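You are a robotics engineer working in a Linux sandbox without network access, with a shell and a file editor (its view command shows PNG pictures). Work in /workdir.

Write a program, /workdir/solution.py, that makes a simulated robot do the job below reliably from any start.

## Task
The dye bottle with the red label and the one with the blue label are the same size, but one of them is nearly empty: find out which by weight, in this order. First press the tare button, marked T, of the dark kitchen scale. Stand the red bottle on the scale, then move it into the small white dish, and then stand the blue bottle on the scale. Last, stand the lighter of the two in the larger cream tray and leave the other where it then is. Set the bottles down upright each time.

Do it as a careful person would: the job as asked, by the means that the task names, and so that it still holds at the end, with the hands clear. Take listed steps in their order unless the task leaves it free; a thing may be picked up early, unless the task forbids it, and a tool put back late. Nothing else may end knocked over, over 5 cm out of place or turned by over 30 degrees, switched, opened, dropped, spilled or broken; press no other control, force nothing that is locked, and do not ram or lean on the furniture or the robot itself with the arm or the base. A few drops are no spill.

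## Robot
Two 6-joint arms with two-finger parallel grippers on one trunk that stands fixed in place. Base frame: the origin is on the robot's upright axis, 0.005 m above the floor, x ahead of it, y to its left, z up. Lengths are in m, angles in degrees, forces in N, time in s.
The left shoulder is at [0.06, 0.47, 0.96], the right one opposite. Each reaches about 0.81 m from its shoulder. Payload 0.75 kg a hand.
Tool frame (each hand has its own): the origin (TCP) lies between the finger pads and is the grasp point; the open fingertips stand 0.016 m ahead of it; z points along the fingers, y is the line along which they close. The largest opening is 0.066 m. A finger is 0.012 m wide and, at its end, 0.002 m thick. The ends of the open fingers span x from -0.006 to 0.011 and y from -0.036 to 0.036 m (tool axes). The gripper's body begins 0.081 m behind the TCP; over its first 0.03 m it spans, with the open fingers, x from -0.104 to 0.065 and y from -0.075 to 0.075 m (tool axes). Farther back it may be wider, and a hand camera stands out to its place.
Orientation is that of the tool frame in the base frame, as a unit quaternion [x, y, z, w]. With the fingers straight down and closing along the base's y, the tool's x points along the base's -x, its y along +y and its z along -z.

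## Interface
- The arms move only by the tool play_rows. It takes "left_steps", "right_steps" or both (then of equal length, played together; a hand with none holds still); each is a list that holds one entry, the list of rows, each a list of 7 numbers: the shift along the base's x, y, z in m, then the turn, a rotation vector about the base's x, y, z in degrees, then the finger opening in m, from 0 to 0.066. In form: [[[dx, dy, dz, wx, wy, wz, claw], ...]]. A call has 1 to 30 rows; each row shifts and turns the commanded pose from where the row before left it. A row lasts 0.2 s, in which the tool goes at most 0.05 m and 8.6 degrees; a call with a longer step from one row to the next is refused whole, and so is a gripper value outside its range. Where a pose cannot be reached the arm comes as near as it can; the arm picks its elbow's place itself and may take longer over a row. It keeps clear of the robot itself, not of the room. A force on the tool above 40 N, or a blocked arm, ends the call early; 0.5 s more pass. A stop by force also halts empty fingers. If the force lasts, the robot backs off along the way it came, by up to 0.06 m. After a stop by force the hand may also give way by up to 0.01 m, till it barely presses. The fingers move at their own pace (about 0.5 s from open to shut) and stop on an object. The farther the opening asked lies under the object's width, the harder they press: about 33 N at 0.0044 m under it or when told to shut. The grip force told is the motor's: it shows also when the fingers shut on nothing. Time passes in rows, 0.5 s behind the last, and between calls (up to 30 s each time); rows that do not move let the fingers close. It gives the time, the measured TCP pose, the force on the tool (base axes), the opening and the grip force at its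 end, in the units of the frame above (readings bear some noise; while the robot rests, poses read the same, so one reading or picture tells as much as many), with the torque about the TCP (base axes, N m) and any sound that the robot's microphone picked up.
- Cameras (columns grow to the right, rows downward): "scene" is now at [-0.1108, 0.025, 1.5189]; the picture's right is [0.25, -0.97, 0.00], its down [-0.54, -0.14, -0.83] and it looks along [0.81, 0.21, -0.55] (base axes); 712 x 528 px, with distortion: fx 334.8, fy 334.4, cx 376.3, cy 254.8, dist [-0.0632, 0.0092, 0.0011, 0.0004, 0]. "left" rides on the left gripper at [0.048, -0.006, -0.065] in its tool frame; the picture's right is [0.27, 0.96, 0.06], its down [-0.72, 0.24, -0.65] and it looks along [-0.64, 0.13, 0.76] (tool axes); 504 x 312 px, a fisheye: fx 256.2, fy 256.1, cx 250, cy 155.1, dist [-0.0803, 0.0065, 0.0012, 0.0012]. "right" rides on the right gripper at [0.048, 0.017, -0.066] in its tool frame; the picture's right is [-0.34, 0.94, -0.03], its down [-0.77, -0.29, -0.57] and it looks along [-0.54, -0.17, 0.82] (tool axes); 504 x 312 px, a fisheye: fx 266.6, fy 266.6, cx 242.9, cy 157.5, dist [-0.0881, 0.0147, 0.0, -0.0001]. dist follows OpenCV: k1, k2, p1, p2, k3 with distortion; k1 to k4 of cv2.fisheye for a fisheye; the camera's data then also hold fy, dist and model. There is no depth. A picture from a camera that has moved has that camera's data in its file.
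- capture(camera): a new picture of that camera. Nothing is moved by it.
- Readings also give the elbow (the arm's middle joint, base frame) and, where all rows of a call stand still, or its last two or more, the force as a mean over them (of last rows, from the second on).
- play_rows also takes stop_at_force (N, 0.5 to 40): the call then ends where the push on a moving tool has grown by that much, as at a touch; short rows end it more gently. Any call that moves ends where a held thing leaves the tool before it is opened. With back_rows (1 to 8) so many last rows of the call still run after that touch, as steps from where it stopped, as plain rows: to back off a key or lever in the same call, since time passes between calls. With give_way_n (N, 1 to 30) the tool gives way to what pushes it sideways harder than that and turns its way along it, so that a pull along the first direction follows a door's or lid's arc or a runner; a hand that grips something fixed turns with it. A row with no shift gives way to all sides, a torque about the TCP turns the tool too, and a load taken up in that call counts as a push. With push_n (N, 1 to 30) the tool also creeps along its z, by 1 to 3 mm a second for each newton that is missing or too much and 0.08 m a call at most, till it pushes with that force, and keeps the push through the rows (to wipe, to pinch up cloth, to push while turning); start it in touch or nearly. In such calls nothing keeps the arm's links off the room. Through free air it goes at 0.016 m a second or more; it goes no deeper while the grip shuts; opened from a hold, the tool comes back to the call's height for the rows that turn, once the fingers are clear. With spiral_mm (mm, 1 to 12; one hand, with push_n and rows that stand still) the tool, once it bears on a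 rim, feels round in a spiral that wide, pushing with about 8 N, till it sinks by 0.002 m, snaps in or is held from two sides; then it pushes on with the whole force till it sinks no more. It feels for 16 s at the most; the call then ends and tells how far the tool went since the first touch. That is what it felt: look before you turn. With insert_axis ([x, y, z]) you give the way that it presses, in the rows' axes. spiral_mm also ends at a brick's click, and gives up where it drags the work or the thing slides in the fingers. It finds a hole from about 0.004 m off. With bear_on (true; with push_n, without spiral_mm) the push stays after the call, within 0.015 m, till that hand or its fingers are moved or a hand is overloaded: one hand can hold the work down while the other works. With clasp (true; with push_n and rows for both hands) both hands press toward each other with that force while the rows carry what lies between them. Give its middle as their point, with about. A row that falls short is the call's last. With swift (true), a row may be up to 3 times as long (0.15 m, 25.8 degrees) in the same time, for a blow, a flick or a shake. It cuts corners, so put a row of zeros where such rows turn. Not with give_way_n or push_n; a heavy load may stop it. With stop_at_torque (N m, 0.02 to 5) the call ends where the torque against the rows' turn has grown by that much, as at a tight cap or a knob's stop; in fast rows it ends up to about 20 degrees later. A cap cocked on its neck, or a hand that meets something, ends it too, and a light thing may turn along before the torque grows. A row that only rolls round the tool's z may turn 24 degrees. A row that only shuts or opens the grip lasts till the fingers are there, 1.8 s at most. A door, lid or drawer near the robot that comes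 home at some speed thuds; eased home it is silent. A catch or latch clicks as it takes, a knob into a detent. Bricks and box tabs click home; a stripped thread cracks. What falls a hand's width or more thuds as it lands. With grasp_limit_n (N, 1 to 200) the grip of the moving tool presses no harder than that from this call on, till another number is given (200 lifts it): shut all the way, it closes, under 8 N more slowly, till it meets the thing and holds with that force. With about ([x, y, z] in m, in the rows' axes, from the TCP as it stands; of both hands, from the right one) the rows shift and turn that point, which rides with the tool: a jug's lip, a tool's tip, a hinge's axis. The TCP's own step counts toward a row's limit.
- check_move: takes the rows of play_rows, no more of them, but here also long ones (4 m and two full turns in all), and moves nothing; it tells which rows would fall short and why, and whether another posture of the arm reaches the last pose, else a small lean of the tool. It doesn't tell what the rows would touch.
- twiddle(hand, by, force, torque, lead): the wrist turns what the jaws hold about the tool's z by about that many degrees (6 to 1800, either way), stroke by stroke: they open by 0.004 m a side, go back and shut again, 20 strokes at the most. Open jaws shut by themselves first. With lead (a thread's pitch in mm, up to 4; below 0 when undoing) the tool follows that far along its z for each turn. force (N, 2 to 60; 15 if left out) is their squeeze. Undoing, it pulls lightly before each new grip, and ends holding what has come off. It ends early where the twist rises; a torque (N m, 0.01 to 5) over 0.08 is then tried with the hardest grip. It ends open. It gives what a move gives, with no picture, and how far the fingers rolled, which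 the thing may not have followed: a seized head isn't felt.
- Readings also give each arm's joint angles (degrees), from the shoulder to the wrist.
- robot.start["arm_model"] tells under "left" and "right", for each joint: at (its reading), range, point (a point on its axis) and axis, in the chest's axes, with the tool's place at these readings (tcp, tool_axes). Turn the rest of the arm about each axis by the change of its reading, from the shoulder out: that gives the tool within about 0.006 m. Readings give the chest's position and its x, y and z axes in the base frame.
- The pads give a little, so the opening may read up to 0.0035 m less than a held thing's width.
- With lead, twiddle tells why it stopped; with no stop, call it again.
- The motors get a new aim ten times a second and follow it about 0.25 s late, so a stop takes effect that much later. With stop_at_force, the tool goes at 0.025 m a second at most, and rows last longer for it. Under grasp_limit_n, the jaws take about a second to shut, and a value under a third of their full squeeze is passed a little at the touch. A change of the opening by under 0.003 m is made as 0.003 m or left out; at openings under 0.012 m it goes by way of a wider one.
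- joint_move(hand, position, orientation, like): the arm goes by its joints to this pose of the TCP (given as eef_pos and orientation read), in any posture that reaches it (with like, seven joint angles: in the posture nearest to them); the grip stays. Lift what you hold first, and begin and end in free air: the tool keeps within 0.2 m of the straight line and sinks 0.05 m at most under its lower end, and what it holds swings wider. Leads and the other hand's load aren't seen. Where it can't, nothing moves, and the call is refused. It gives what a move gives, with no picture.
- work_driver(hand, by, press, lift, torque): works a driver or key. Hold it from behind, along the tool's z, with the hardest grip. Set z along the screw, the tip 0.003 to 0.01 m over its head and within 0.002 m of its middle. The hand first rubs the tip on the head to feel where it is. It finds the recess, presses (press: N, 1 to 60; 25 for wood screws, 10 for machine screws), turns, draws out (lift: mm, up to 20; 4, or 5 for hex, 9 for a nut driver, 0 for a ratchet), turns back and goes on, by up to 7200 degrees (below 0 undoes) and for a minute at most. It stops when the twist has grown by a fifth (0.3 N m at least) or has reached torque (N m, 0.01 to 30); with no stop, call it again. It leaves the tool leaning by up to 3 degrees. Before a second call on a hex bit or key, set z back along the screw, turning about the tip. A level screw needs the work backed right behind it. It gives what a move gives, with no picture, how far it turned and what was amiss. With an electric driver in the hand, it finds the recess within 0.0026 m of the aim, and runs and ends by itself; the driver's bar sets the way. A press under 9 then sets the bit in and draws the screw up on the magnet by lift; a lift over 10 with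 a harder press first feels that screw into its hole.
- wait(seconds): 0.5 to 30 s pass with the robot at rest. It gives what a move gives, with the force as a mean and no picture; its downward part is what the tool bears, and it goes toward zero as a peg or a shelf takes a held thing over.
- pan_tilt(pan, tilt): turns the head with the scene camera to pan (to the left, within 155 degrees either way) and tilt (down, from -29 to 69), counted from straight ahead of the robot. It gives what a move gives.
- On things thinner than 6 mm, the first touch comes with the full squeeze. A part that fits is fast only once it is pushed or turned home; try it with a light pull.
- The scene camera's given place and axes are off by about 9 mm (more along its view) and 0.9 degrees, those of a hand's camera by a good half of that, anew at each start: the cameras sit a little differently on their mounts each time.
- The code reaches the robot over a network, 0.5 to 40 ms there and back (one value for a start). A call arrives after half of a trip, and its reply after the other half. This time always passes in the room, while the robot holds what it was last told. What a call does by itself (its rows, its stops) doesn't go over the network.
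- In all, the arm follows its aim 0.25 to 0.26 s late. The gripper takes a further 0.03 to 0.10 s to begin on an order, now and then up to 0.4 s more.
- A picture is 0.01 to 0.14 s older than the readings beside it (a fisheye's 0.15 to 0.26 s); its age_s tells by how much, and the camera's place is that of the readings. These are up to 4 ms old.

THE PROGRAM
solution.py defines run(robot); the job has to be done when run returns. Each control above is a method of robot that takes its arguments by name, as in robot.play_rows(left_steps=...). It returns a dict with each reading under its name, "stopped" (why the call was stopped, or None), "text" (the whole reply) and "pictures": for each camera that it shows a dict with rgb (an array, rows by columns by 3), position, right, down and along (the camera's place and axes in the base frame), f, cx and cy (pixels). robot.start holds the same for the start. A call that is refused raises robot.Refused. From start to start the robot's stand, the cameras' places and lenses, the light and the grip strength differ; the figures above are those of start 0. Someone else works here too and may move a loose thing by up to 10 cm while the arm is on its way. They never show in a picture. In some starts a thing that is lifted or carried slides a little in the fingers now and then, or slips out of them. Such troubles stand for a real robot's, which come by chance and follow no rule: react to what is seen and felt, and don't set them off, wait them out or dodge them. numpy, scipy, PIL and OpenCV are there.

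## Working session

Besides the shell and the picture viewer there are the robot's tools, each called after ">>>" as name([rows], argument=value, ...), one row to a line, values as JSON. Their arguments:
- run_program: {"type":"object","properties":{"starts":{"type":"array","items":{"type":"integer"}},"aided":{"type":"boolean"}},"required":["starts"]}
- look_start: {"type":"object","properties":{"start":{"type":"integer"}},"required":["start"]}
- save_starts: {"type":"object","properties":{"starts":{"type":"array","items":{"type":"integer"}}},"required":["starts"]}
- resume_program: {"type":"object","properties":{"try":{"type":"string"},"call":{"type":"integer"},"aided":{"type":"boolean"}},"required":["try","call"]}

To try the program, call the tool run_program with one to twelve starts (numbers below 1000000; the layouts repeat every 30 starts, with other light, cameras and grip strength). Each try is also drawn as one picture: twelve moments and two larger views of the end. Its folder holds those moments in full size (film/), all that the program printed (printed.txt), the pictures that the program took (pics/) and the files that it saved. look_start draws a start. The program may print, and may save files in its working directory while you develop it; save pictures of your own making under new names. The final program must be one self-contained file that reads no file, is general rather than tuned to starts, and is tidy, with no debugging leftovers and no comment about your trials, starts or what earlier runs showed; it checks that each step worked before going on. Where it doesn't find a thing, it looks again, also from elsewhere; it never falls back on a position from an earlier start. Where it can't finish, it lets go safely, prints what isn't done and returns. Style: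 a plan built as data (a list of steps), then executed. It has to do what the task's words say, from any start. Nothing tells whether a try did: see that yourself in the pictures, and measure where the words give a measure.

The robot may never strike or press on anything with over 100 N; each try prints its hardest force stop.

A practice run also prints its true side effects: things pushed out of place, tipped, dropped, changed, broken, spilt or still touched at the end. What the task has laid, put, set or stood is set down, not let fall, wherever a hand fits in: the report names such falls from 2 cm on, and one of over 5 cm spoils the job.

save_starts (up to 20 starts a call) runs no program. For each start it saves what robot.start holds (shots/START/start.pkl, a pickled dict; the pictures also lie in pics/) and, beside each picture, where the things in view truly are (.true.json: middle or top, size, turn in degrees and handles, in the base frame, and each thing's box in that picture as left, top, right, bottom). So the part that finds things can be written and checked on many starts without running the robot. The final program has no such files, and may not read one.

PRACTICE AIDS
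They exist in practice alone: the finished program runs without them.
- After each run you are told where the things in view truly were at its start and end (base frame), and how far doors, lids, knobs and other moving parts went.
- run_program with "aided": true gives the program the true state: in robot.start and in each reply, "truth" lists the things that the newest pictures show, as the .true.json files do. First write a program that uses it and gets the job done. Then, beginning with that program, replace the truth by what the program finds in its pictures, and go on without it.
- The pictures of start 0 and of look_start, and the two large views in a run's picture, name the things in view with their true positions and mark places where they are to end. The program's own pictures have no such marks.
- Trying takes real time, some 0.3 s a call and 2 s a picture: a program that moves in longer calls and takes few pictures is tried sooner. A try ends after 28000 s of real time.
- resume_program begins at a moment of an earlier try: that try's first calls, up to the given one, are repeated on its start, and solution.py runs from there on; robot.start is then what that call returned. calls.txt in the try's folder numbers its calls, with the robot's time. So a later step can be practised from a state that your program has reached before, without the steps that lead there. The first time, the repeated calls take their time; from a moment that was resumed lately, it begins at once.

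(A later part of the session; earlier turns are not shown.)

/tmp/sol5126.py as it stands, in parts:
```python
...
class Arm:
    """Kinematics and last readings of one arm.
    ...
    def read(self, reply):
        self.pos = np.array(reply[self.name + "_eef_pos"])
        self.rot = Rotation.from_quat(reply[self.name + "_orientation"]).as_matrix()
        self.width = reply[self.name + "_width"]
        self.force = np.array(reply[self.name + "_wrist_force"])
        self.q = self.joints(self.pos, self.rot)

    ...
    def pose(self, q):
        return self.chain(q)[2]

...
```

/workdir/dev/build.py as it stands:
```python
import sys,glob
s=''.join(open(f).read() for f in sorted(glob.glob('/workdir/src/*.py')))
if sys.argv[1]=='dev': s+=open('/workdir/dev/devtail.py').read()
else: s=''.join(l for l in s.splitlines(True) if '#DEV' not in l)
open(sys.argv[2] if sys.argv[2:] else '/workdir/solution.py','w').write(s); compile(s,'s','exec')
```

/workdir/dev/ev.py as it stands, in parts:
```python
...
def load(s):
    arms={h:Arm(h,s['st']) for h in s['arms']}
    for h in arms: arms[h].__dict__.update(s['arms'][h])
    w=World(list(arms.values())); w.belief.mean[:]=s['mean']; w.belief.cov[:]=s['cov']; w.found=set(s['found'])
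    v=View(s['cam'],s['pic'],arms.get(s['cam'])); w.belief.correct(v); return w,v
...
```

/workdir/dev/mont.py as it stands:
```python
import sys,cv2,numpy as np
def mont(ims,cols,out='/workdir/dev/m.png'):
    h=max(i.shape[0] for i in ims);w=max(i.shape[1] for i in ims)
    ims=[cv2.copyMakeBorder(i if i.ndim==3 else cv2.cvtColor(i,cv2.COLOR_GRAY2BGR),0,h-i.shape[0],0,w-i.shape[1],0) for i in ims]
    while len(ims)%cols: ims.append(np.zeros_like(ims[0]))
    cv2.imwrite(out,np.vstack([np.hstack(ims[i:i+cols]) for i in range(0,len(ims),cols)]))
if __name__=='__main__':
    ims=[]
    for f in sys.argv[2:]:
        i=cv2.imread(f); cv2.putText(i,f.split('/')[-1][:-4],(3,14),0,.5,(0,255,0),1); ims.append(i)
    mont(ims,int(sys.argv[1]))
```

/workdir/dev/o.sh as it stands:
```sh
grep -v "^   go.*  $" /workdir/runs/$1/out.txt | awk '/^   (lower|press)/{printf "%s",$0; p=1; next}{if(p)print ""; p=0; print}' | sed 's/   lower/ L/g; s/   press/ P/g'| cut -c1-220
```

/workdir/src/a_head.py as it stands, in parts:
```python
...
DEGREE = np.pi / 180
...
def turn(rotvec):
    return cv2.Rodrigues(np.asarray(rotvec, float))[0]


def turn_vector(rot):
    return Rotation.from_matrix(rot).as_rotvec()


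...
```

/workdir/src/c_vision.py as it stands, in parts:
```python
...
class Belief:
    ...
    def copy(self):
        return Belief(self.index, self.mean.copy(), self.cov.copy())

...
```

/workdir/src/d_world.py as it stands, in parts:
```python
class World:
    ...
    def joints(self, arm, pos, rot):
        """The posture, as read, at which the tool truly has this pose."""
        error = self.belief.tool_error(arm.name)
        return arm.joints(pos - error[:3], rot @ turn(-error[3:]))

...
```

>>> run_program(starts=[18,36,39,40,44,45,46,47,49,50], aided=true)

```text
start 18: the program ran to its end; ended at 257 s after 177 calls; force stops 0; side effects: none; picture: runs/015_start18/film.png
truly, at the start (base frame, m): kitchen scale tare button middle [0.286, -0.186, 0.929], slid to -0.0 (shut 0.0, open 0.002); dye bottle middle [0.383, -0.4, 0.949], turned 96.0 degrees; kitchen scale pan top [0.34, -0.29, 0.928], turned 180.0 degrees; gem dish top [0.372, -0.467, 0.913], turned 70.0 degrees; dye bottle middle [0.493, -0.223, 0.973], turned 66.0 degrees; finished work tray top [0.514, -0.349, 0.913], turned 96.0 degrees; kitchen scale middle [0.34, -0.272, 0.919], turned 180.0 degrees; dye bottle cap middle [0.493, -0.223, 1.031], turned 66.0 degrees; dye bottle cap middle [0.439, -0.41, 0.941], turned 96.0 degrees; gem dish middle [0.372, -0.467, 0.919], turned 70.0 degrees; finished work tray middle [0.514, -0.349, 0.919], turned 96.0 degrees; dye bottle cap middle [0.562, -0.526, 1.031], turned 84.0 degrees; dye bottle middle [0.562, -0.526, 0.973], turned 84.0 degrees
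truly, at the end (base frame, m): kitchen scale tare button middle [0.286, -0.186, 0.929], slid to -0.0 (shut 0.0, open 0.002); dye bottle middle [0.516, -0.349, 0.977], turned 55.0 degrees; kitchen scale pan top [0.34, -0.29, 0.928], turned 180.0 degrees; gem dish top [0.372, -0.468, 0.913], turned 70.0 degrees; dye bottle middle [0.341, -0.289, 0.991], turned 69.0 degrees; finished work tray top [0.514, -0.349, 0.913], turned 96.0 degrees; dye bottle cap middle [0.562, -0.526, 1.031], turned 84.0 degrees; gem dish middle [0.372, -0.468, 0.919], turned 70.0 degrees; dye bottle cap middle [0.341, -0.289, 1.049], turned 69.0 degrees; dye bottle middle [0.562, -0.526, 0.973], turned 84.0 degrees; dye bottle cap middle [0.516, -0.349, 1.035], turned 55.0 degrees
truly, parts that move: kitchen scale tare button slides from 0 (shut) to 2 (open) mm: -0 at the start, -0 to 2 on the way, -0 at the end
The red bottle weighs 71 g.
The blue bottle weighs 196 g.
Done.

start 36: the program ran to its end; ended at 157 s after 129 calls; force stops 0; side effects: none; picture: runs/015_start36/film.png
truly, at the start (base frame, m): kitchen scale tare button middle [0.324, 0.2, 0.92], slid to -0.0 (shut 0.0, open 0.002); dye bottle middle [0.535, 0.048, 0.964], turned 152.0 degrees; kitchen scale pan top [0.432, 0.153, 0.919], turned -141.0 degrees; gem dish top [0.611, 0.098, 0.904], turned 144.0 degrees; dye bottle middle [0.483, 0.348, 0.964], turned 159.0 degrees; finished work tray top [0.572, 0.291, 0.904], turned 125.0 degrees; dye bottle cap middle [0.483, 0.348, 1.022], turned 159.0 degrees; kitchen scale middle [0.421, 0.167, 0.91], turned -141.0 degrees; dye bottle cap middle [0.535, 0.048, 1.022], turned 152.0 degrees; finished work tray middle [0.572, 0.291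, 0.91], turned 125.0 degrees; gem dish middle [0.611, 0.098, 0.91], turned 144.0 degrees
truly, at the end (base frame, m): kitchen scale tare button middle [0.324, 0.2, 0.92], slid to -0.0 (shut 0.0, open 0.002); dye bottle middle [0.577, 0.295, 0.968], turned 173.0 degrees; kitchen scale pan top [0.432, 0.153, 0.919], turned -141.0 degrees; gem dish top [0.611, 0.098, 0.904], turned 144.0 degrees; dye bottle middle [0.434, 0.154, 0.982], turned 133.0 degrees; finished work tray top [0.572, 0.291, 0.904], turned 125.0 degrees
truly, parts that move: kitchen scale tare button slides from 0 (shut) to 2 (open) mm: -0 at the start, -0 to 2 on the way, -0 at the end
The red bottle weighs 71 g.
The blue bottle weighs 196 g.
Done.

start 39: the program ran to its end; ended at 242 s after 166 calls; force stops 0; side effects: none; picture: runs/015_start39/film.png
truly, at the start (base frame, m): kitchen scale tare button middle [0.348, -0.17, 0.922], slid to -0.0 (shut 0.0, open 0.002); dye bottle middle [0.367, -0.423, 0.965], turned 97.0 degrees; kitchen scale pan top [0.405, -0.273, 0.921], turned -179.0 degrees; gem dish top [0.476, -0.45, 0.906], turned 97.0 degrees; dye bottle middle [0.563, -0.201, 0.965], turned 105.0 degrees; finished work tray top [0.576, -0.301, 0.906], turned 89.0 degrees; dye bottle cap middle [0.367, -0.423, 1.023], turned 97.0 degrees; gem dish middle [0.476, -0.45, 0.912], turned 97.0 degrees; kitchen scale middle [0.405, -0.255, 0.912], turned -179.0 degrees; dye bottle cap middle [0.563, -0.201, 1.023], turned 105.0 degrees; dye bottle cap middle [0.653, -0.497, 1.023], turned 88.0 degrees; finished work tray middle [0.576, -0.301, 0.912], turned 89.0 degrees; dye bottle middle [0.653, -0.497, 0.965], turned 88.0 degrees
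truly, at the end (base frame, m): kitchen scale tare button middle [0.348, -0.17, 0.922], slid to -0.0 (shut 0.0, open 0.002); dye bottle middle [0.579, -0.302, 0.969], turned 104.0 degrees; kitchen scale pan top [0.405, -0.273, 0.921], turned -179.0 degrees; gem dish top [0.476, -0.45, 0.906], turned 97.0 degrees; dye bottle middle [0.407, -0.271, 0.983], turned 107.0 degrees; finished work tray top [0.576, -0.301, 0.906], turned 89.0 degrees; gem dish middle [0.476, -0.45, 0.912], turned 97.0 degrees; dye bottle cap middle [0.407, -0.271, 1.041], turned 107.0 degrees; dye bottle cap middle [0.653, -0.497, 1.023], turned 88.0 degrees
truly, parts that move: kitchen scale tare button slides from 0 (shut) to 2 (open) mm: -0 at the start, -0 to 2 on the way, -0 at the end
The red bottle weighs 71 g.
The blue bottle weighs 196 g.
Done.

start 40: the program ran to its end; ended at 221 s after 195 calls; force stops 0; side effects: none; picture: runs/015_start40/film.png
truly, at the start (base frame, m): kitchen scale tare button middle [0.344, 0.178, 0.929], slid to -0.0 (shut 0.0, open 0.002); dye bottle middle [0.574, 0.031, 0.973], turned 126.0 degrees; kitchen scale pan top [0.46, 0.16, 0.928], turned -126.0 degrees; gem dish top [0.648, 0.112, 0.913], turned 143.0 degrees; dye bottle middle [0.488, 0.326, 0.973], turned 161.0 degrees; finished work tray top [0.607, 0.272, 0.913], turned 144.0 degrees; dye bottle cap middle [0.488, 0.326, 1.031], turned 161.0 degrees; kitchen scale middle [0.446, 0.171, 0.919], turned -126.0 degrees; dye bottle cap middle [0.574, 0.031, 1.031], turned 126.0 degrees; finished work tray middle [0.607, 0.272, 0.919], turned 144.0 degrees; gem dish middle [0.648, 0.112, 0.919], turned 143.0 degrees
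truly, at the end (base frame, m): kitchen scale tare button middle [0.344, 0.178, 0.929], slid to -0.0 (shut 0.0, open 0.002); dye bottle middle [0.607, 0.267, 0.977], turned 146.0 degrees; kitchen scale pan top [0.46, 0.16, 0.928], turned -126.0 degrees; gem dish top [0.648, 0.112, 0.913], turned 143.0 degrees; dye bottle middle [0.463, 0.16, 0.991], turned 141.0 degrees; finished work tray top [0.607, 0.272, 0.913], turned 144.0 degrees
truly, parts that move: kitchen scale tare button slides from 0 (shut) to 2 (open) mm: -0 at the start, -0 to 2 on the way, -0 at the end
The red bottle weighs 71 g.
Trouble with 'move the red bottle into the dish': there is no clear way to set the red bottle down.
The blue bottle weighs 196 g.
Done.

start 44: the program ran to its end; ended at 209 s after 146 calls; force stops 0; side effects: none; picture: runs/015_start44/film.png
truly, at the start (base frame, m): kitchen scale tare button middle [0.355, -0.185, 0.921], slid to -0.0 (shut 0.0, open 0.002); dye bottle middle [0.337, -0.454, 0.964], turned 71.0 degrees; kitchen scale pan top [0.373, -0.302, 0.92], turned 161.0 degrees; gem dish top [0.444, -0.488, 0.905], turned 88.0 degrees; dye bottle middle [0.556, -0.237, 0.964], turned 83.0 degrees; finished work tray top [0.56, -0.363, 0.905], turned 77.0 degrees; dye bottle cap middle [0.337, -0.454, 1.022], turned 71.0 degrees; kitchen scale middle [0.379, -0.285, 0.911], turned 161.0 degrees; gem dish middle [0.444, -0.488, 0.911], turned 88.0 degrees; dye bottle cap middle [0.556, -0.237, 1.022], turned 83.0 degrees; finished work tray middle [0.56, -0.363, 0.911], turned 77.0 degrees; dye bottle cap middle [0.618, -0.538, 1.022], turned 84.0 degrees; dye bottle middle [0.618, -0.538, 0.964], turned 84.0 degrees
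truly, at the end (base frame, m): kitchen scale tare button middle [0.355, -0.185, 0.921], slid to -0.0 (shut 0.0, open 0.002); dye bottle middle [0.56, -0.363, 0.968], turned 79.0 degrees; kitchen scale pan top [0.373, -0.302, 0.92], turned 161.0 degrees; gem dish top [0.444, -0.488, 0.905], turned 88.0 degrees; dye bottle middle [0.375, -0.302, 0.982], turned 86.0 degrees; finished work tray top [0.56, -0.363, 0.905], turned 77.0 degrees; dye bottle cap middle [0.375, -0.302, 1.04], turned 86.0 degrees; gem dish middle [0.444, -0.488, 0.911], turned 88.0 degrees; dye bottle cap middle [0.618, -0.538, 1.022], turned 84.0 degrees; dye bottle cap middle [0.56, -0.363, 1.026], turned 79.0 degrees; dye bottle middle [0.618, -0.538, 0.964], turned 84.0 degrees
truly, parts that move: kitchen scale tare button slides from 0 (shut) to 2 (open) mm: -0 at the start, -0 to 2 on the way, -0 at the end
The red bottle weighs 71 g.
The blue bottle weighs 196 g.
Done.

start 45: the program ran to its end; ended at 162 s after 135 calls; force stops 0; side effects: gem dish was pushed out of place; picture: runs/015_start45/film.png
truly, at the start (base frame, m): kitchen scale tare button middle [0.323, 0.098, 0.923], slid to -0.0 (shut 0.0, open 0.002); dye bottle middle [0.526, -0.057, 0.967], turned 145.0 degrees; kitchen scale pan top [0.437, 0.071, 0.922], turned -131.0 degrees; gem dish top [0.6, -0.004, 0.907], turned 131.0 degrees; dye bottle middle [0.474, 0.238, 0.967], turned 128.0 degrees; finished work tray top [0.576, 0.177, 0.907], turned 136.0 degrees; dye bottle cap middle [0.474, 0.238, 1.025], turned 128.0 degrees; dye bottle cap middle [0.526, -0.057, 1.025], turned 145.0 degrees; kitchen scale middle [0.424, 0.083, 0.913], turned -131.0 degrees; finished work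 tray middle [0.576, 0.177, 0.913], turned 136.0 degrees; gem dish middle [0.6, -0.004, 0.913], turned 131.0 degrees
truly, at the end (base frame, m): kitchen scale tare button middle [0.323, 0.098, 0.923], slid to -0.0 (shut 0.0, open 0.002); dye bottle middle [0.58, 0.178, 0.971], turned 162.0 degrees; kitchen scale pan top [0.437, 0.071, 0.922], turned -131.0 degrees; gem dish top [0.604, 0.055, 0.907], turned 154.0 degrees; dye bottle middle [0.439, 0.071, 0.985], turned 111.0 degrees; finished work tray top [0.574, 0.18, 0.907], turned 134.0 degrees
truly, parts that move: kitchen scale tare button slides from 0 (shut) to 2 (open) mm: -0 at the start, -0 to 2 on the way, -0 at the end
The red bottle weighs 71 g.
The blue bottle weighs 196 g.
Done.

start 46: the program ran to its end; ended at 163 s after 138 calls; force stops 0; side effects: none; picture: runs/015_start46/film.png
truly, at the start (base frame, m): kitchen scale tare button middle [0.377, 0.174, 0.936], slid to -0.0 (shut 0.0, open 0.002); dye bottle middle [0.577, -0.006, 0.979], turned 148.0 degrees; kitchen scale pan top [0.486, 0.128, 0.935], turned -141.0 degrees; gem dish top [0.661, 0.065, 0.92], turned 128.0 degrees; dye bottle middle [0.521, 0.287, 0.979], turned 126.0 degrees; finished work tray top [0.629, 0.221, 0.92], turned 127.0 degrees; dye bottle cap middle [0.521, 0.287, 1.037], turned 126.0 degrees; kitchen scale middle [0.474, 0.142, 0.926], turned -141.0 degrees; finished work tray middle [0.629, 0.221, 0.926], turned 127.0 degrees; dye bottle cap middle [0.577, -0.006, 1.037], turned 148.0 degrees; gem dish middle [0.661, 0.065, 0.926], turned 128.0 degrees
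truly, at the end (base frame, m): kitchen scale tare button middle [0.377, 0.174, 0.936], slid to -0.0 (shut 0.0, open 0.002); dye bottle middle [0.626, 0.221, 0.983], turned 168.0 degrees; kitchen scale pan top [0.486, 0.128, 0.935], turned -141.0 degrees; gem dish top [0.661, 0.065, 0.92], turned 128.0 degrees; dye bottle middle [0.487, 0.128, 0.997], turned 109.0 degrees; finished work tray top [0.629, 0.221, 0.92], turned 127.0 degrees
truly, parts that move: kitchen scale tare button slides from 0 (shut) to 2 (open) mm: -0 at the start, -0 to 2 on the way, -0 at the end
The red bottle weighs 71 g.
The blue bottle weighs 196 g.
Done.

start 47: the program ran to its end; ended at 169 s after 140 calls; force stops 0; side effects: none; picture: runs/015_start47/film.png
truly, at the start (base frame, m): kitchen scale tare button middle [0.318, 0.085, 0.925], slid to -0.0 (shut 0.0, open 0.002); dye bottle middle [0.534, -0.046, 0.968], turned 136.0 degrees; kitchen scale pan top [0.435, 0.072, 0.924], turned -124.0 degrees; gem dish top [0.612, 0.037, 0.909], turned 158.0 degrees; dye bottle middle [0.47, 0.246, 0.968], turned 144.0 degrees; finished work tray top [0.582, 0.189, 0.909], turned 148.0 degrees; dye bottle cap middle [0.47, 0.246, 1.026], turned 144.0 degrees; kitchen scale middle [0.42, 0.082, 0.915], turned -124.0 degrees; dye bottle cap middle [0.534, -0.046, 1.026], turned 136.0 degrees; finished work tray middle [0.582, 0.189, 0.915], turned 148.0 degrees; gem dish middle [0.612, 0.037, 0.915], turned 158.0 degrees
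truly, at the end (base frame, m): kitchen scale tare button middle [0.318, 0.085, 0.925], slid to -0.0 (shut 0.0, open 0.002); dye bottle middle [0.583, 0.19, 0.972], turned 155.0 degrees; kitchen scale pan top [0.435, 0.072, 0.924], turned -124.0 degrees; gem dish top [0.612, 0.037, 0.909], turned 158.0 degrees; dye bottle middle [0.438, 0.068, 0.986], turned 124.0 degrees; finished work tray top [0.582, 0.189, 0.909], turned 148.0 degrees
truly, parts that move: kitchen scale tare button slides from 0 (shut) to 2 (open) mm: -0 at the start, -0 to 2 on the way, -0 at the end
The red bottle weighs 71 g.
The blue bottle weighs 196 g.
Done.

start 49: the program ran to its end; ended at 169 s after 137 calls; force stops 0; side effects: none; picture: runs/015_start49/film.png
truly, at the start (base frame, m): kitchen scale tare button middle [0.326, 0.104, 0.925], slid to -0.0 (shut 0.0, open 0.002); dye bottle middle [0.516, -0.058, 0.968], turned 140.0 degrees; kitchen scale pan top [0.439, 0.073, 0.924], turned -133.0 degrees; gem dish top [0.612, 0.017, 0.909], turned 134.0 degrees; dye bottle middle [0.487, 0.241, 0.968], turned 118.0 degrees; finished work tray top [0.58, 0.178, 0.909], turned 143.0 degrees; dye bottle cap middle [0.487, 0.241, 1.026], turned 118.0 degrees; dye bottle cap middle [0.516, -0.058, 1.026], turned 140.0 degrees; kitchen scale middle [0.426, 0.085, 0.915], turned -133.0 degrees; finished work tray middle [0.58, 0.178, 0.915], turned 143.0 degrees; gem dish middle [0.612, 0.017, 0.915], turned 134.0 degrees
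truly, at the end (base frame, m): kitchen scale tare button middle [0.326, 0.104, 0.925], slid to -0.0 (shut 0.0, open 0.002); dye bottle middle [0.579, 0.176, 0.972], turned 161.0 degrees; kitchen scale pan top [0.439, 0.073, 0.924], turned -133.0 degrees; gem dish top [0.612, 0.017, 0.909], turned 134.0 degrees; dye bottle middle [0.44, 0.073, 0.986], turned 100.0 degrees; finished work tray top [0.58, 0.178, 0.909], turned 143.0 degrees
truly, parts that move: kitchen scale tare button slides from 0 (shut) to 2 (open) mm: -0 at the start, -0 to 2 on the way, -0 at the end
The red bottle weighs 71 g.
The blue bottle weighs 196 g.
Done.

start 50: the program ran to its end; ended at 263 s after 164 calls; force stops 0; side effects: none; picture: runs/015_start50/film.png
truly, at the start (base frame, m): kitchen scale tare button middle [0.324, -0.128, 0.919], slid to -0.0 (shut 0.0, open 0.002); dye bottle middle [0.35, -0.388, 0.962], turned 78.0 degrees; kitchen scale pan top [0.376, -0.233, 0.918], turned 179.0 degrees; gem dish top [0.459, -0.413, 0.903], turned 109.0 degrees; dye bottle middle [0.535, -0.15, 0.962], turned 82.0 degrees; finished work tray top [0.557, -0.262, 0.903], turned 81.0 degrees; dye bottle cap middle [0.35, -0.388, 1.02], turned 78.0 degrees; kitchen scale middle [0.377, -0.215, 0.909], turned 179.0 degrees; gem dish middle [0.459, -0.413, 0.909], turned 109.0 degrees; dye bottle cap middle [0.535, -0.15, 1.02], turned 82.0 degrees; finished work tray middle [0.557, -0.262, 0.909], turned 81.0 degrees; dye bottle cap middle [0.635, -0.442, 1.02], turned 92.0 degrees; dye bottle middle [0.635, -0.442, 0.962], turned 92.0 degrees
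truly, at the end (base frame, m): kitchen scale tare button middle [0.324, -0.128, 0.919], slid to -0.0 (shut 0.0, open 0.002); dye bottle middle [0.56, -0.264, 0.966], turned -155.0 degrees; kitchen scale pan top [0.376, -0.233, 0.918], turned 179.0 degrees; gem dish top [0.459, -0.413, 0.903], turned 109.0 degrees; dye bottle middle [0.378, -0.232, 0.98], turned 85.0 degrees; finished work tray top [0.557, -0.262, 0.903], turned 81.0 degrees; gem dish middle [0.459, -0.413, 0.909], turned 109.0 degrees; dye bottle cap middle [0.635, -0.442, 1.02], turned 92.0 degrees; dye bottle cap middle [0.378, -0.232, 1.038], turned 85.0 degrees
truly, parts that move: kitchen scale tare button slides from 0 (shut) to 2 (open) mm: -0 at the start, -0 to 2 on the way, -0 at the end
Trouble with 'stand the red bottle on the scale and read its weight': the bottle slipped out of the fingers.
The red bottle weighs 71 g.
The blue bottle weighs 196 g.
Done.
```

```bash
cd /workdir && bash dev/o.sh 015_start45 | grep -v "^   go" | cut -c1-170 | sed -n '/into the dish/,/lighter/p'; echo ======; bash dev/o.sh 015_start40 | grep -v "^   go" | cut -c1-170 | sed -n '/into the dish/,/blue bottle on/p'
```

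```text
STEP move the red bottle into the dish
  way red left 2.0 [ -40.9   19.7   90.8  -53.2   21.  -111.9] pitch 31.0
 look 68s left  S[-4,-3,-3] D[-5,-4,-3] R[-5,-3,-2] Y[-3,-6,-3] [3, -3, 2, -1, 2, -5]
  way red left 1.2 [ -40.9   19.7   91.1  -54.2   21.  -110.8] pitch 31.0
 look 70s left  S[-4,-3,-3] D[-5,-4,-3] R[-5,-3,-3] [4, -1, 3, 0, 2, -6]
 look 73s shut  R[-7,-4,-3]t0/1 
 look 74s left  D[-5,-4,-3] R[-6,-3,-2]t1/2 [3, -1, 2, 0, 2, -6]
 look 74s scene  S[-4,-3,-3] no-tray D[-5,-4,-3] R[-6,-3,-2]t1/2 Y[-3,-7,-3] 
  put red ('dish',) seen 3.6 miss 177 [ 1.9 -0.8 -1.4] [ 49.2  -0.2 -29.3]
 look 81s left  no-dish R[-6,-6,-3]t1/1 [1, -2, 1, -1, 1, -5]
 look 81s scene  S[-4,-3,-3] T[-3,-4,-3] D[-5,-5,-3] R[-6,-5,-3]t1/1 B[-2,-4,-3] 
  put red ('dish',) seen 3.4 miss 2 [ 1.6 -1.  -1.9] [ 49.1  -0.9 -29.5]
 L 22.2 -0.6 L 13.7 -4.5 L 4.0 -5.7 L 1.0 1.0 L 1.2 4.2 L 1.9 4.8
 look 90s scene  S[-4,-3,-3] T[-3,-4,-3] D[-5,-5,-3] R[-5,-5,-3] B[-2,-4,-3] 
STEP stand the blue bottle on the scale and read its weight
  way blue left 1.1 [ -22.8    8.7  106.2  -52.8   21.  -110.7] pitch 36.0
 look 95s left  S[-5,-3,-3] T[-4,-4,-3] R[-4,-5,-4] B[-3,-4,-4] [4, -2, 2, -1, 2, -6]
  way blue left 0.5 [ -23.1    8.2  106.7  -50.7   20.9 -112.1] pitch 36.0
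 look 96s left  S[-5,-3,-3] T[-4,-5,-3] R[-4,-5,-4] B[-4,-4,-4] [4, 0, 1, -1, 2, -6]
 look 102s shut  B[-5,-4,-5]t0/1 
 look 104s left  S[-5,-3,-3] T[-4,-5,-3] R[-4,-5,-4] B[-4,-3,-3]t1/1 [4, -1, 1, -1, 2, -6]
 look 104s scene  S[-5,-3,-3] T[-4,-4,-3] D[-5,-5,-3] R[-3,-5,-5] B[-4,-3,-3]t1/1 Y[-4,-7,-4] 
  put blue ('scale',) seen 0.8 miss 168 [ 2.2 -1.2 -3.1] [ 46.5  -1.1 -33.4]
 look 109s left  no-scale D[-5,-5,-3] R[-4,-5,-5] B[-4,-3,-2]t5/1 [3, -2, 1, -1, 2, -6]
 look 109s scene  S[-5,-3,-3] no-tray D[-5,-5,-3] R[-3,-5,-5] B[-5,-2,-3]t1/1 Y[-3,-7,-4] 
  put blue ('scale',) seen 2.3 miss 3 [ 2.5 -2.3 -4.5] [ 46.6  -2.1 -33.2]
 L 10.5 2.5 L 5.5 -1.0 L 2.7 1.2 L 1.0 2.3 L 0.8 3.8
 look 118s scene  S[-5,-3,-3] no-tray D[-5,-5,-3] R[-3,-6,-5] B[-6,-3,-2] Y[-3,-7,-4] 
 look 118s left  S[-5,-3,-3] D[-5,-5,-3] R[-3,-5,-5] B[-5,-3,-3] [1, -3, 1, -1, 2, -6]
display 196 0.94 [1. 1.]
 look 120s left  S[-5,-3,-3] D[-5,-5,-3] R[-4,-5,-5] B[-5,-3,-3] [1, -3, 1, -1, 2, -6]
display 196 0.94 [1. 1.]
STEP stand the lighter bottle in the tray
======
STEP move the red bottle into the dish
  way red left 0.5 [ -30.3   11.9   96.4  -46.4   25.3 -122.5] pitch 34.0
 look 68s left  S[-1,3,4] D[-1,4,4] R[-1,3,5] Y[-1,6,4] [1, -1, -2, 0, -1, -1]
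  way red left 0.3 [ -30.3   11.7   96.4  -46.2   25.3 -122.8] pitch 34.0
 look 70s left  S[-1,3,4] D[-1,4,4] R[-1,3,4] Y[-1,6,4] [0, -1, -1, 0, -1, -1]
 look 74s shut  R[-2,2,4]t0/1 
 look 75s left  S[-1,3,4] D[-1,4,4] R[-2,4,5]t0/1 Y[-1,6,4] [1, -1, -1, 0, -1, -1]
 look 75s scene  S[-1,3,4] no-tray D[-1,4,4] R[-2,4,5]t1/1 Y[-1,6,4] 
  put red ('dish',) seen 0.9 miss 191 [ 2.8 -0.8 -2.4] [ 46.8  -0.5 -33. ]
 look 81s left  no-dish R[-4,4,3]t0/1 [0, 0, -1, 0, -1, -1]
 look 81s scene  S[-2,3,4] T[-2,4,4] D[0,5,4] R[-4,4,6]t1/1 B[-3,3,4] 
  put red ('dish',) seen 2.4 miss 2 [ 3.3 -1.1 -2.4] [ 46.9  -0.4 -32.8]
 L 24.2 2.4 L 25.2 5.0 L 32.7 11.5
 look 91s left  no-dish R[-2,4,3]t2/2 [0, 0, -2, 0, -1, -1]
 look 91s scene  S[-2,3,4] T[-2,3,4] no-dish R[-1,5,4]t1/2 B[-3,3,4] 
TROUBLE there is no clear way to set the red bottle down
 look 91s left  R[-1,5,4]t2/2 [1, 0, -1, 0, -1, -1]
 look 91s scene  S[-2,3,4] T[-2,3,4] no-dish R[-1,5,4]t2/2 B[-3,3,4] 
  put red () seen 0.8 miss 38 [ 3.  -1.  -2.6] [ 46.6  -0.6 -33.4]
 look 96s left  R[-2,5,4]t1/0 [1, 0, -1, 0, -1, -1]
 look 96s scene  S[-2,3,4] T[-2,3,4] no-dish R[-2,5,4] B[-2,3,4] 
  put red () seen 1.1 miss 162 [ 3.  -1.  -2.3] [ 46.6  -0.6 -33.3]
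 look 102s left  S[-2,4,4] D[-2,5,4] R[-2,3,7]t1/0 Y[-1,6,3] [0, -1, 1, 0, 0, -1]
 look 102s scene  S[-1,3,4] no-tray D[-2,5,4] R[-4,3,6] Y[-1,6,3] 
  put red () seen 2.3 miss 4 [ 3.  -0.9 -2.5] [ 47.2  -1.5 -32.4]
 L 7.4 -1.3 L 4.4 1.0 L 1.5 1.1 L 1.4 3.9
    new place scene ('scale', 77, 80, 7, None)
    new place scene ('red', 107, 107, 4, None)
    new place scene ('blue', 109, 109, 5, None)
    new place scene ('yellow', 108, 108, 7, None)
    new place scene ('tray', 0.84, 43, 0, None)
    new place scene ('dish', 0.85, 56, 0, None)
 look 115s scene  S T[6,9,-11] D[6,8,-11] R B[4,8,-11] Y 
  way red left 2.1 [ -29.6   14.5   96.2  -48.6   24.  -121. ] pitch 34.0
 look 121s left  S[-1,4,3] D[-1,5,3] R[-1,4,3] Y[-1,7,3] [1, 1, -2, 0, -1, -1]
  way red left 0.8 [ -30.3   12.6   95.7  -46.3   25.3 -122.6] pitch 34.0
 look 123s left  S[-1,4,3] D[-1,5,3] R[-2,4,3] Y[-2,7,3] [1, 0, -2, 0, -1, -1]
 look 126s shut  R[-3,4,3] 
 look 128s left  S[-1,4,3] D[-1,5,3] R[-1,5,4]t1/1 Y[-2,7,3] [1, 0, -3, 0, -1, -1]
 look 128s scene  S[-1,4,3] no-tray D[-1,6,3] R[-2,5,3]t1/1 Y[-2,7,3] 
  put red ('dish',) seen 1.3 miss 186 [-0.1 -1.1 -2.3] [ 46.6   0.  -33.3]
 look 134s left  no-dish [1, 0, -2, 0, 0, -1]
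 look 134s scene  S[-2,4,3] T[-1,5,3] D[-1,6,3] R[-2,5,4]t1/1 B[-3,4,3] 
  put red ('dish',) seen 2.2 miss 2 [-0.  -2.4 -0.8] [ 46.9   0.2 -32.9]
 L 24.4 -0.4 L 24.5 4.1 L 23.5 3.0 L 19.2 -0.3 L 20.1 4.9 L 19.7 3.6 L 15.0 -0.7 L 14.4 3.4 L 7.6 -2.8 L 6.3 2.7 L 2.3 0.0 L -0.1 1.6
 look 150s scene  S[-2,4,3] T[-2,5,3] D[-1,5,3] R[0,6,2] B[-3,4,3] 
STEP stand the blue bottle on the scale and read its weight
```

View /workdir/runs/015_start45/film.png

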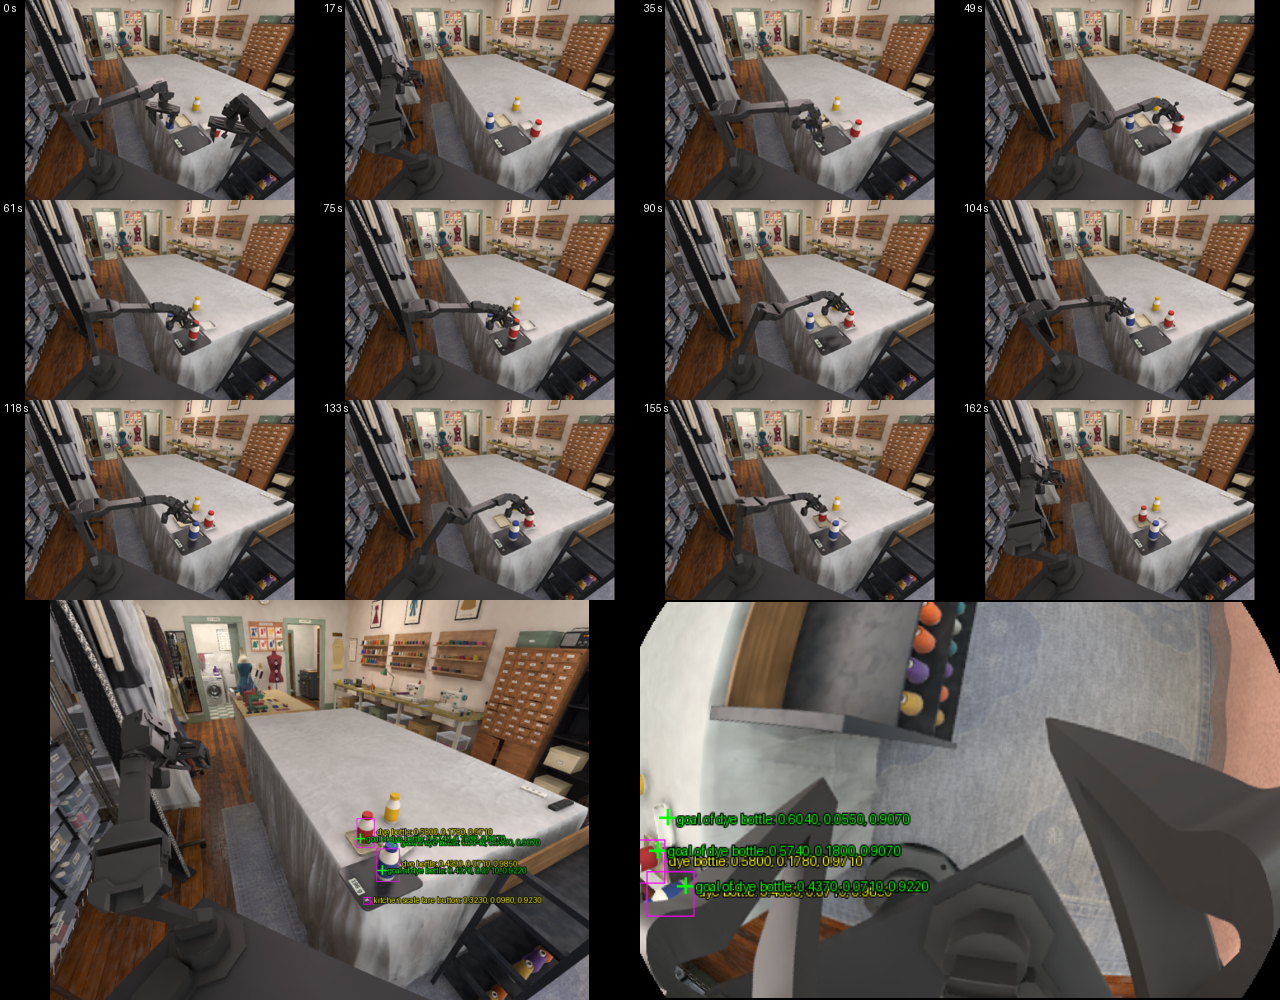

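```bash
cd /workdir && sed -n '/lighter/,$p' runs/015_start45/out.txt | cut -c1-150; echo; grep -n "" runs/015_start40/out.txt | sed -n '/into the dish/,/TROUBLE/p' | tail -22 | cut -c1-150
```

```text
STEP stand the lighter bottle in the tray
 look 120s scene  S[-5,-3,-3] no-tray D[-4,-5,-3] R[-3,-5,-5] B[-5,-3,-3] Y[-3,-6,-4] 
   go left 19 [ 5.4 -8.5  7.1] [ 0.3 -0.8 -9.8] 0.066   
 look 126s scene  S T[-4,-4,-3] D[-5,-5,-3] R B Y 
  way red left 2.6 [ -37.6   56.1   34.3  -26.4   36.2 -142.3] pitch 32.0
   go left 23 [ 4.   8.9 -5. ] [-22.5  15.3  -6.5] 0.066   
 look 131s left  D[-5,-5,-4] R[-4,-6,-5] [2, 0, 1, -1, 2, -6]
  way red left 1.8 [ -38.3   59.5   25.6  -19.8   44.7 -148.5] pitch 36.0
   go left 4 [-1.8 -1.3 -0.1] [-26.1  20.5  -8.7] 0.066   
 look 133s left  D[-5,-5,-3] R[-4,-6,-4] [2, -2, 0, -1, 1, -6]
   go left 3 [-0.3  0.5 -1.1] [-25.6  20.2  -6.2] 0.066   
   go left 4  [-27.7  21.4   0.2] 0.0352   
 look 136s shut  R[-6,-6,-4]t0/1 
   go left 6 [-0.3 -2.3 -0.7] [-20.8  15.4  -7.1] 0.0357   
 look 138s left  no-tray R[-3,-6,-3]t5/2 [1, -2, 2, -1, 1, -6]
 look 138s scene  S[-5,-3,-4] T[-3,-5,-4] D[-5,-5,-4] R[-4,-5,-3]t2/2 B[-5,-4,-3] 
  put red ('tray',) seen 2.7 miss 192 [-7.6 -0.5  4.9] [ 45.2  -0.3 -35.2]
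   go left 20 [ -4.5   7.2 -14. ] [11.6 -5.1  5.7] 0.0357   
   go left 2 [-1.3  0.3  5.2] [-8.8  4.  -4.8] 0.0357   
   go left 1 [-0.6  0.6  7.6] [-18.8   7.1  -6.9] 0.0357   
   go left 1 [-1.1 -0.   0.5] [2.8 0.3 5.7] 0.0357   
 look 145s left  no-tray R[-6,-7,-4]t4/2 [0, -2, 0, -1, 1, -5]
 look 145s scene  S[-5,-4,-4] T[-2,-7,-4] no-dish R[-6,-5,-1]t2/2 B[-5,-4,-4] Y[-3,-7,-5] 
  put red ('tray',) seen 2.2 miss 4 [-7.6 -0.4  5.1] [ 43.7  -1.  -37. ]
   go left 2 [-1.1 -0.8 -1.3] [-18.1   7.8  -6.9] 0.0357   
   go left 1 [-0.3 -0.4  0.7] [ 3.9 -1.1  6.8] 0.0357   
   lower 22.9 0.7
   go left 1 [0.6 0.7 0.5] [4.  0.4 6.7] 0.0357   
   lower 19.4 0.5
   go left 1 [-0.6 -0.2 -0.7] [ 3.5 -2.   6.7] 0.0357   
   lower 14.7 -0.7
   go left 1 [ 0.1 -0.3 -0.4] [ 3.2 -2.2  6.5] 0.0357   
   lower 10.3 -0.4
   go left 1 [ 0.1  1.4 -0.6] [ 1.9 -0.4  6.2] 0.0357   
   lower 5.7 -0.6
   go left 1 [0.6 0.3 0.4] [ 4.1 -0.1  6.9] 0.0357   
   lower 2.1 0.4
   go left 1 [1.2 0.2 3.4] [ 8.5 -3.9 11.1] 0.0357   
   lower 1.5 3.4
   go left 1 [ 1.3 -0.8  3.9] [ 9.8 -2.5 11.9] 0.0357   
   lower 1.4 3.9
   go left 3  [ 2.3 -1.8  4.5] 0.0655   
   go left 6 [ 1.6 -1.5 -7.7] [ 0.9 -1.8 -7.5] 0.0655   
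 look 157s scene  S[-5,-4,-4] T[-2,-6,-4] no-dish R[-5,-5,-3] B[-5,-4,-4] Y[-3,-8,-5] 
STEP clear the hands and check the outcome
   go left 18 [ 4.  -6.   9.2] [ 7.4  5.7 12. ] 0.0655   
 look 162s scene  S T[-3,-6,-4] no-dish R B Y 

104: look 75s scene  S[-1,3,4] no-tray D[-1,4,4] R[-2,4,5]t1/1 Y[-1,6,4] 
105:  put red ('dish',) seen 0.9 miss 191 [ 2.8 -0.8 -2.4] [ 46.8  -0.5 -33. ]
106:   go left 19 [-2.7 -1.3  4.7] [13.6 -6.9  6. ] 0.0353   
107:   go left 1 [-0.  -0.3 -4.1] [-6.3  3.8  1.2] 0.0353   
108: look 81s left  no-dish R[-4,4,3]t0/1 [0, 0, -1, 0, -1, -1]
109: look 81s scene  S[-2,3,4] T[-2,4,4] D[0,5,4] R[-4,4,6]t1/1 B[-3,3,4] 
110:  put red ('dish',) seen 2.4 miss 2 [ 3.3 -1.1 -2.4] [ 46.9  -0.4 -32.8]
111:   go left 2 [ 0.2 -1.3 -6.4] [-11.    4.9  -7.8] 0.0353   
112:   go left 1 [ 1.1 -0.9 -4.8] [16.8 -8.3  1.8] 0.0353   
113:   go left 1 [ 2.2 -0.8 -4.8] [12.9 -6.1 -3.6] 0.0353   
114:   go left 1 [-0.1  0.9 -1.7] [ 21.1 -11.6   0. ] 0.0353   
115:   go left 1 [-0.7  1.4  2.4] [ 30.3 -12.3   4.2] 0.0353   
116:   lower 24.2 2.4
117:   go left 1 [-0.9 -1.3  5. ] [ 6.4 -2.2  3. ] 0.0353   
118:   lower 25.2 5.0
119:   go left 1 [ 0.4 -0.  11.5] [-25.4  10.6  -8. ] 0.0353   
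120:   lower 32.7 11.5
121:   go left 2 [-0.2  0.6  2.6] [-15.9   7.4  -3.7] 0.0353   
122:   go left 6 [  0.2   0.3 -18.3] [ 26.3 -15.4   2.7] 0.0353   
123: look 91s left  no-dish R[-2,4,3]t2/2 [0, 0, -2, 0, -1, -1]
124: look 91s scene  S[-2,3,4] T[-2,3,4] no-dish R[-1,5,4]t1/2 B[-3,3,4] 
125:TROUBLE there is no clear way to set the red bottle down
```

```bash
cd /workdir/dev && cat > fr.py <<'E'
import sys; sys.path.insert(0,'/workdir/dev')
from rp import *
import glob
def jac(arm,q):
    p,r=arm.pose(q); J=[]
    for k in range(6):
        p2,r2=arm.pose(q+np.eye(6)[k]*1e-5); J.append(np.r_[p2-p,turn_vector(r2@r.T)]*1e5)
    return np.array(J)
def data(run):
    L=pickle.load(open(f'{run}/log.pkl','rb')); A={h:Arm(h,L[0][2]) for h in('left','right')}; C={h:(a.pos.copy(),a.rot.copy()) for h,a in A.items()}; D=[]
    for n,a,o in L[1:]:
        if not n.startswith('play_rows'): continue
        h=list(a)[0].split('_')[0]; arm=A[h]; p,r=C[h]; aims=[arm.joints(p,r)]; q0=arm.q
        for row in a[h+'_steps'][0]: p=p+row[:3]; r=turn(np.array(row[3:6])*DEGREE)@r; aims.append(arm.joints(p,r))
        arm.read(o); C[h]=p,r; bad=bool(o['stopped'] or 'out of reach' in o['text'])
        if bad: C[h]=arm.pos,arm.rot
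        D.append(dict(h=h,aims=np.array(aims),q0=q0,q=arm.q,tau=jac(arm,arm.q)@np.r_[arm.force,o[h+'_torque']],w=arm.width,bad=bad,t=o['time_s'],J=jac(arm,arm.q),ja=o[h+'_joint angles']))
    return D
if __name__=='__main__':
    R={os.path.basename(r):data(r) for r in sorted(glob.glob('/workdir/runs/01[1-9]*')) if os.path.exists(r+'/log.pkl')}; pickle.dump(R,open('/tmp/fr.pkl','wb'))
    np.set_printoptions(precision=2)
    for d in R['015_start40']:
        if 70<d['t']<92 or 128<d['t']<146: print(round(d['t']),len(d['aims'])-1,'q',d['q'][:3]/DEGREE,'daim',(d['aims'][-1]-d['aims'][0])[:3]/DEGREE,'dq',(d['q']-d['q0'])[:3]/DEGREE,'e',(d['aims'][-1]-d['q'])[:3]/DEGREE,'tau',d['tau'][:3])
E
python3 fr.py
```

```text
71 3 q [-30.26  11.9   96.55] daim [-0.88  5.2  -0.03] dq [-0.87  5.21  0.07] e [0.34 0.77 0.4 ] tau [-0.19 -1.95  0.16]
72 1 q [-30.41  12.08  95.77] daim [-0.01 -0.01 -1.05] dq [-0.14  0.18 -0.78] e [0.48 0.58 0.13] tau [-0.33  0.    3.96]
72 1 q [-30.18  12.1   96.39] daim [ 0.38 -1.49  1.63] dq [0.23 0.03 0.62] e [ 0.63 -0.93  1.14] tau [ 0.01  0.23 -3.08]
74 4 q [-30.12  12.13  96.52] daim [0. 0. 0.] dq [0.06 0.02 0.13] e [ 0.57 -0.96  1.02] tau [-0.04  0.29 -2.73]
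75 3 q [-29.96  11.48  93.45] daim [ 0.   -1.25 -4.12] dq [ 0.16 -0.64 -3.07] e [ 0.42 -1.57 -0.03] tau [-0.37  4.84  3.81]
80 19 q [-26.29  47.84  39.24] daim [  3.35  36.63 -53.15] dq [  3.67  36.35 -54.2 ] e [ 0.1  -1.29  1.03] tau [ 0.63 -2.   -3.77]
81 1 q [-26.69  48.35  39.46] daim [-0.57  1.58  0.1 ] dq [-0.4   0.51  0.22] e [-0.07 -0.23  0.92] tau [-0.11 -1.44  0.33]
84 2 q [-26.72  48.7   39.17] daim [ 0.4  -1.59  0.09] dq [-0.04  0.35 -0.28] e [ 0.37 -2.17  1.29] tau [-0.94  3.95  4.59]
84 1 q [-26.59  48.62  39.29] daim [ 0.19 -0.65  0.38] dq [ 0.13 -0.08  0.12] e [ 0.43 -2.73  1.55] tau [ 0.91  1.03 -2.35]
85 1 q [-26.53  48.74  39.21] daim [ 0.06 -0.56  0.26] dq [ 0.06  0.12 -0.08] e [ 0.42 -3.42  1.89] tau [ 1.1   3.52 -0.19]
86 1 q [-26.39  48.02  39.9 ] daim [-0.   -0.68  0.34] dq [ 0.14 -0.72  0.68] e [ 0.28 -3.38  1.54] tau [ 0.8   2.12 -2.8 ]
86 1 q [-26.44  47.65  40.9 ] daim [-0.39 -0.02  0.85] dq [-0.05 -0.36  1.01] e [-0.07 -3.03  1.38] tau [ 3.25  0.84 -4.93]
87 1 q [-26.7   47.58  41.19] daim [-0.1   1.64  0.16] dq [-0.27 -0.08  0.29] e [ 0.1  -1.32  1.26] tau [ 0.8  -0.94 -1.64]
88 1 q [-26.46  47.62  39.9 ] daim [ 0.42  0.42 -1.28] dq [ 0.24  0.04 -1.29] e [ 0.27 -0.94  1.27] tau [-2.6   2.16  6.01]
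89 2 q [-26.59  47.64  39.99] daim [-0.33  0.43 -0.35] dq [-0.13  0.02  0.09] e [ 0.08 -0.52  0.83] tau [-1.2   0.35  3.12]
91 6 q [-32.12  45.11  47.17] daim [-5.64 -4.99  7.63] dq [-5.53 -2.53  7.18] e [-0.03 -2.99  1.29] tau [ 2.14  1.21 -4.78]
133 19 q [-26.3   48.05  37.88] daim [  4.    36.04 -53.09] dq [  4.03  35.47 -54.  ] e [ 0.27 -1.24  1.23] tau [ 0.83 -2.46 -3.95]
134 1 q [-26.5   48.9   38.01] daim [-0.53  1.87 -0.04] dq [-0.21  0.86  0.13] e [-0.05 -0.23  1.06] tau [ 0.26 -2.61 -1.67]
136 2 q [-26.62  49.05  39.26] daim [-0.11 -2.12  1.02] dq [-0.12  0.14  1.26] e [-0.04 -2.5   0.82] tau [ 1.76  1.22 -2.07]
137 1 q [-26.73  48.47  39.1 ] daim [ 0.01 -0.97 -1.19] dq [-0.11 -0.57 -0.17] e [ 0.08 -2.9  -0.21] tau [0.61 6.27 4.  ]
138 1 q [-26.74  48.23  38.52] daim [ 0.37 -0.4  -0.07] dq [-0.   -0.24 -0.58] e [ 0.45 -3.05  0.3 ] tau [0.68 4.42 1.62]
138 1 q [-26.49  47.79  40.1 ] daim [ 0.12 -0.19  2.04] dq [ 0.25 -0.44  1.58] e [ 0.33 -2.8   0.75] tau [ 1.6   0.47 -5.4 ]
139 1 q [-26.52  47.75  40.31] daim [-0.37  1.51  0.42] dq [-0.03 -0.04  0.2 ] e [-0.01 -1.26  0.97] tau [0.25 0.33 0.29]
140 1 q [-26.64  47.75  40.52] daim [-0.09  0.24  0.2 ] dq [-0.12 -0.    0.22] e [ 0.01 -1.01  0.95] tau [ 1.31 -2.39 -3.85]
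141 1 q [-26.72  47.76  41.16] daim [0.03 0.24 0.19] dq [-0.08  0.    0.63] e [ 0.13 -0.77  0.51] tau [ 1.81 -2.31 -3.65]
142 1 q [-26.57  47.85  41.06] daim [0.36 0.22 0.41] dq [ 0.15  0.09 -0.09] e [ 0.34 -0.65  1.01] tau [-0.38 -1.87 -1.5 ]
142 1 q [-26.54  47.76  41.22] daim [-0.04  0.13  0.32] dq [ 0.03 -0.09  0.15] e [ 0.27 -0.43  1.18] tau [-0.44 -2.86 -3.01]
143 1 q [-26.63  47.84  41.83] daim [-0.32  0.21  0.25] dq [-0.09  0.08  0.61] e [ 0.03 -0.3   0.81] tau [ 0.24 -3.35 -3.09]
144 1 q [-26.66  47.8   42.11] daim [0.01 0.14 0.54] dq [-0.03 -0.04  0.28] e [ 0.08 -0.12  1.07] tau [ 0.48 -3.75 -3.37]
144 1 q [-26.64  47.86  43.24] daim [0.05 0.17 0.37] dq [0.02 0.06 1.13] e [ 0.11 -0.02  0.3 ] tau [ 0.94 -3.31 -3.11]
145 1 q [-26.6   48.05  43.18] daim [0.03 0.14 0.47] dq [ 0.05  0.19 -0.06] e [ 0.1  -0.06  0.83] tau [ 0.4  -2.63 -1.58]
146 1 q [-26.62  48.27  43.49] daim [-0.01 -0.03  0.76] dq [-0.03  0.21  0.31] e [ 0.11 -0.31  1.29] tau [ 0.14 -4.07 -3.44]
```

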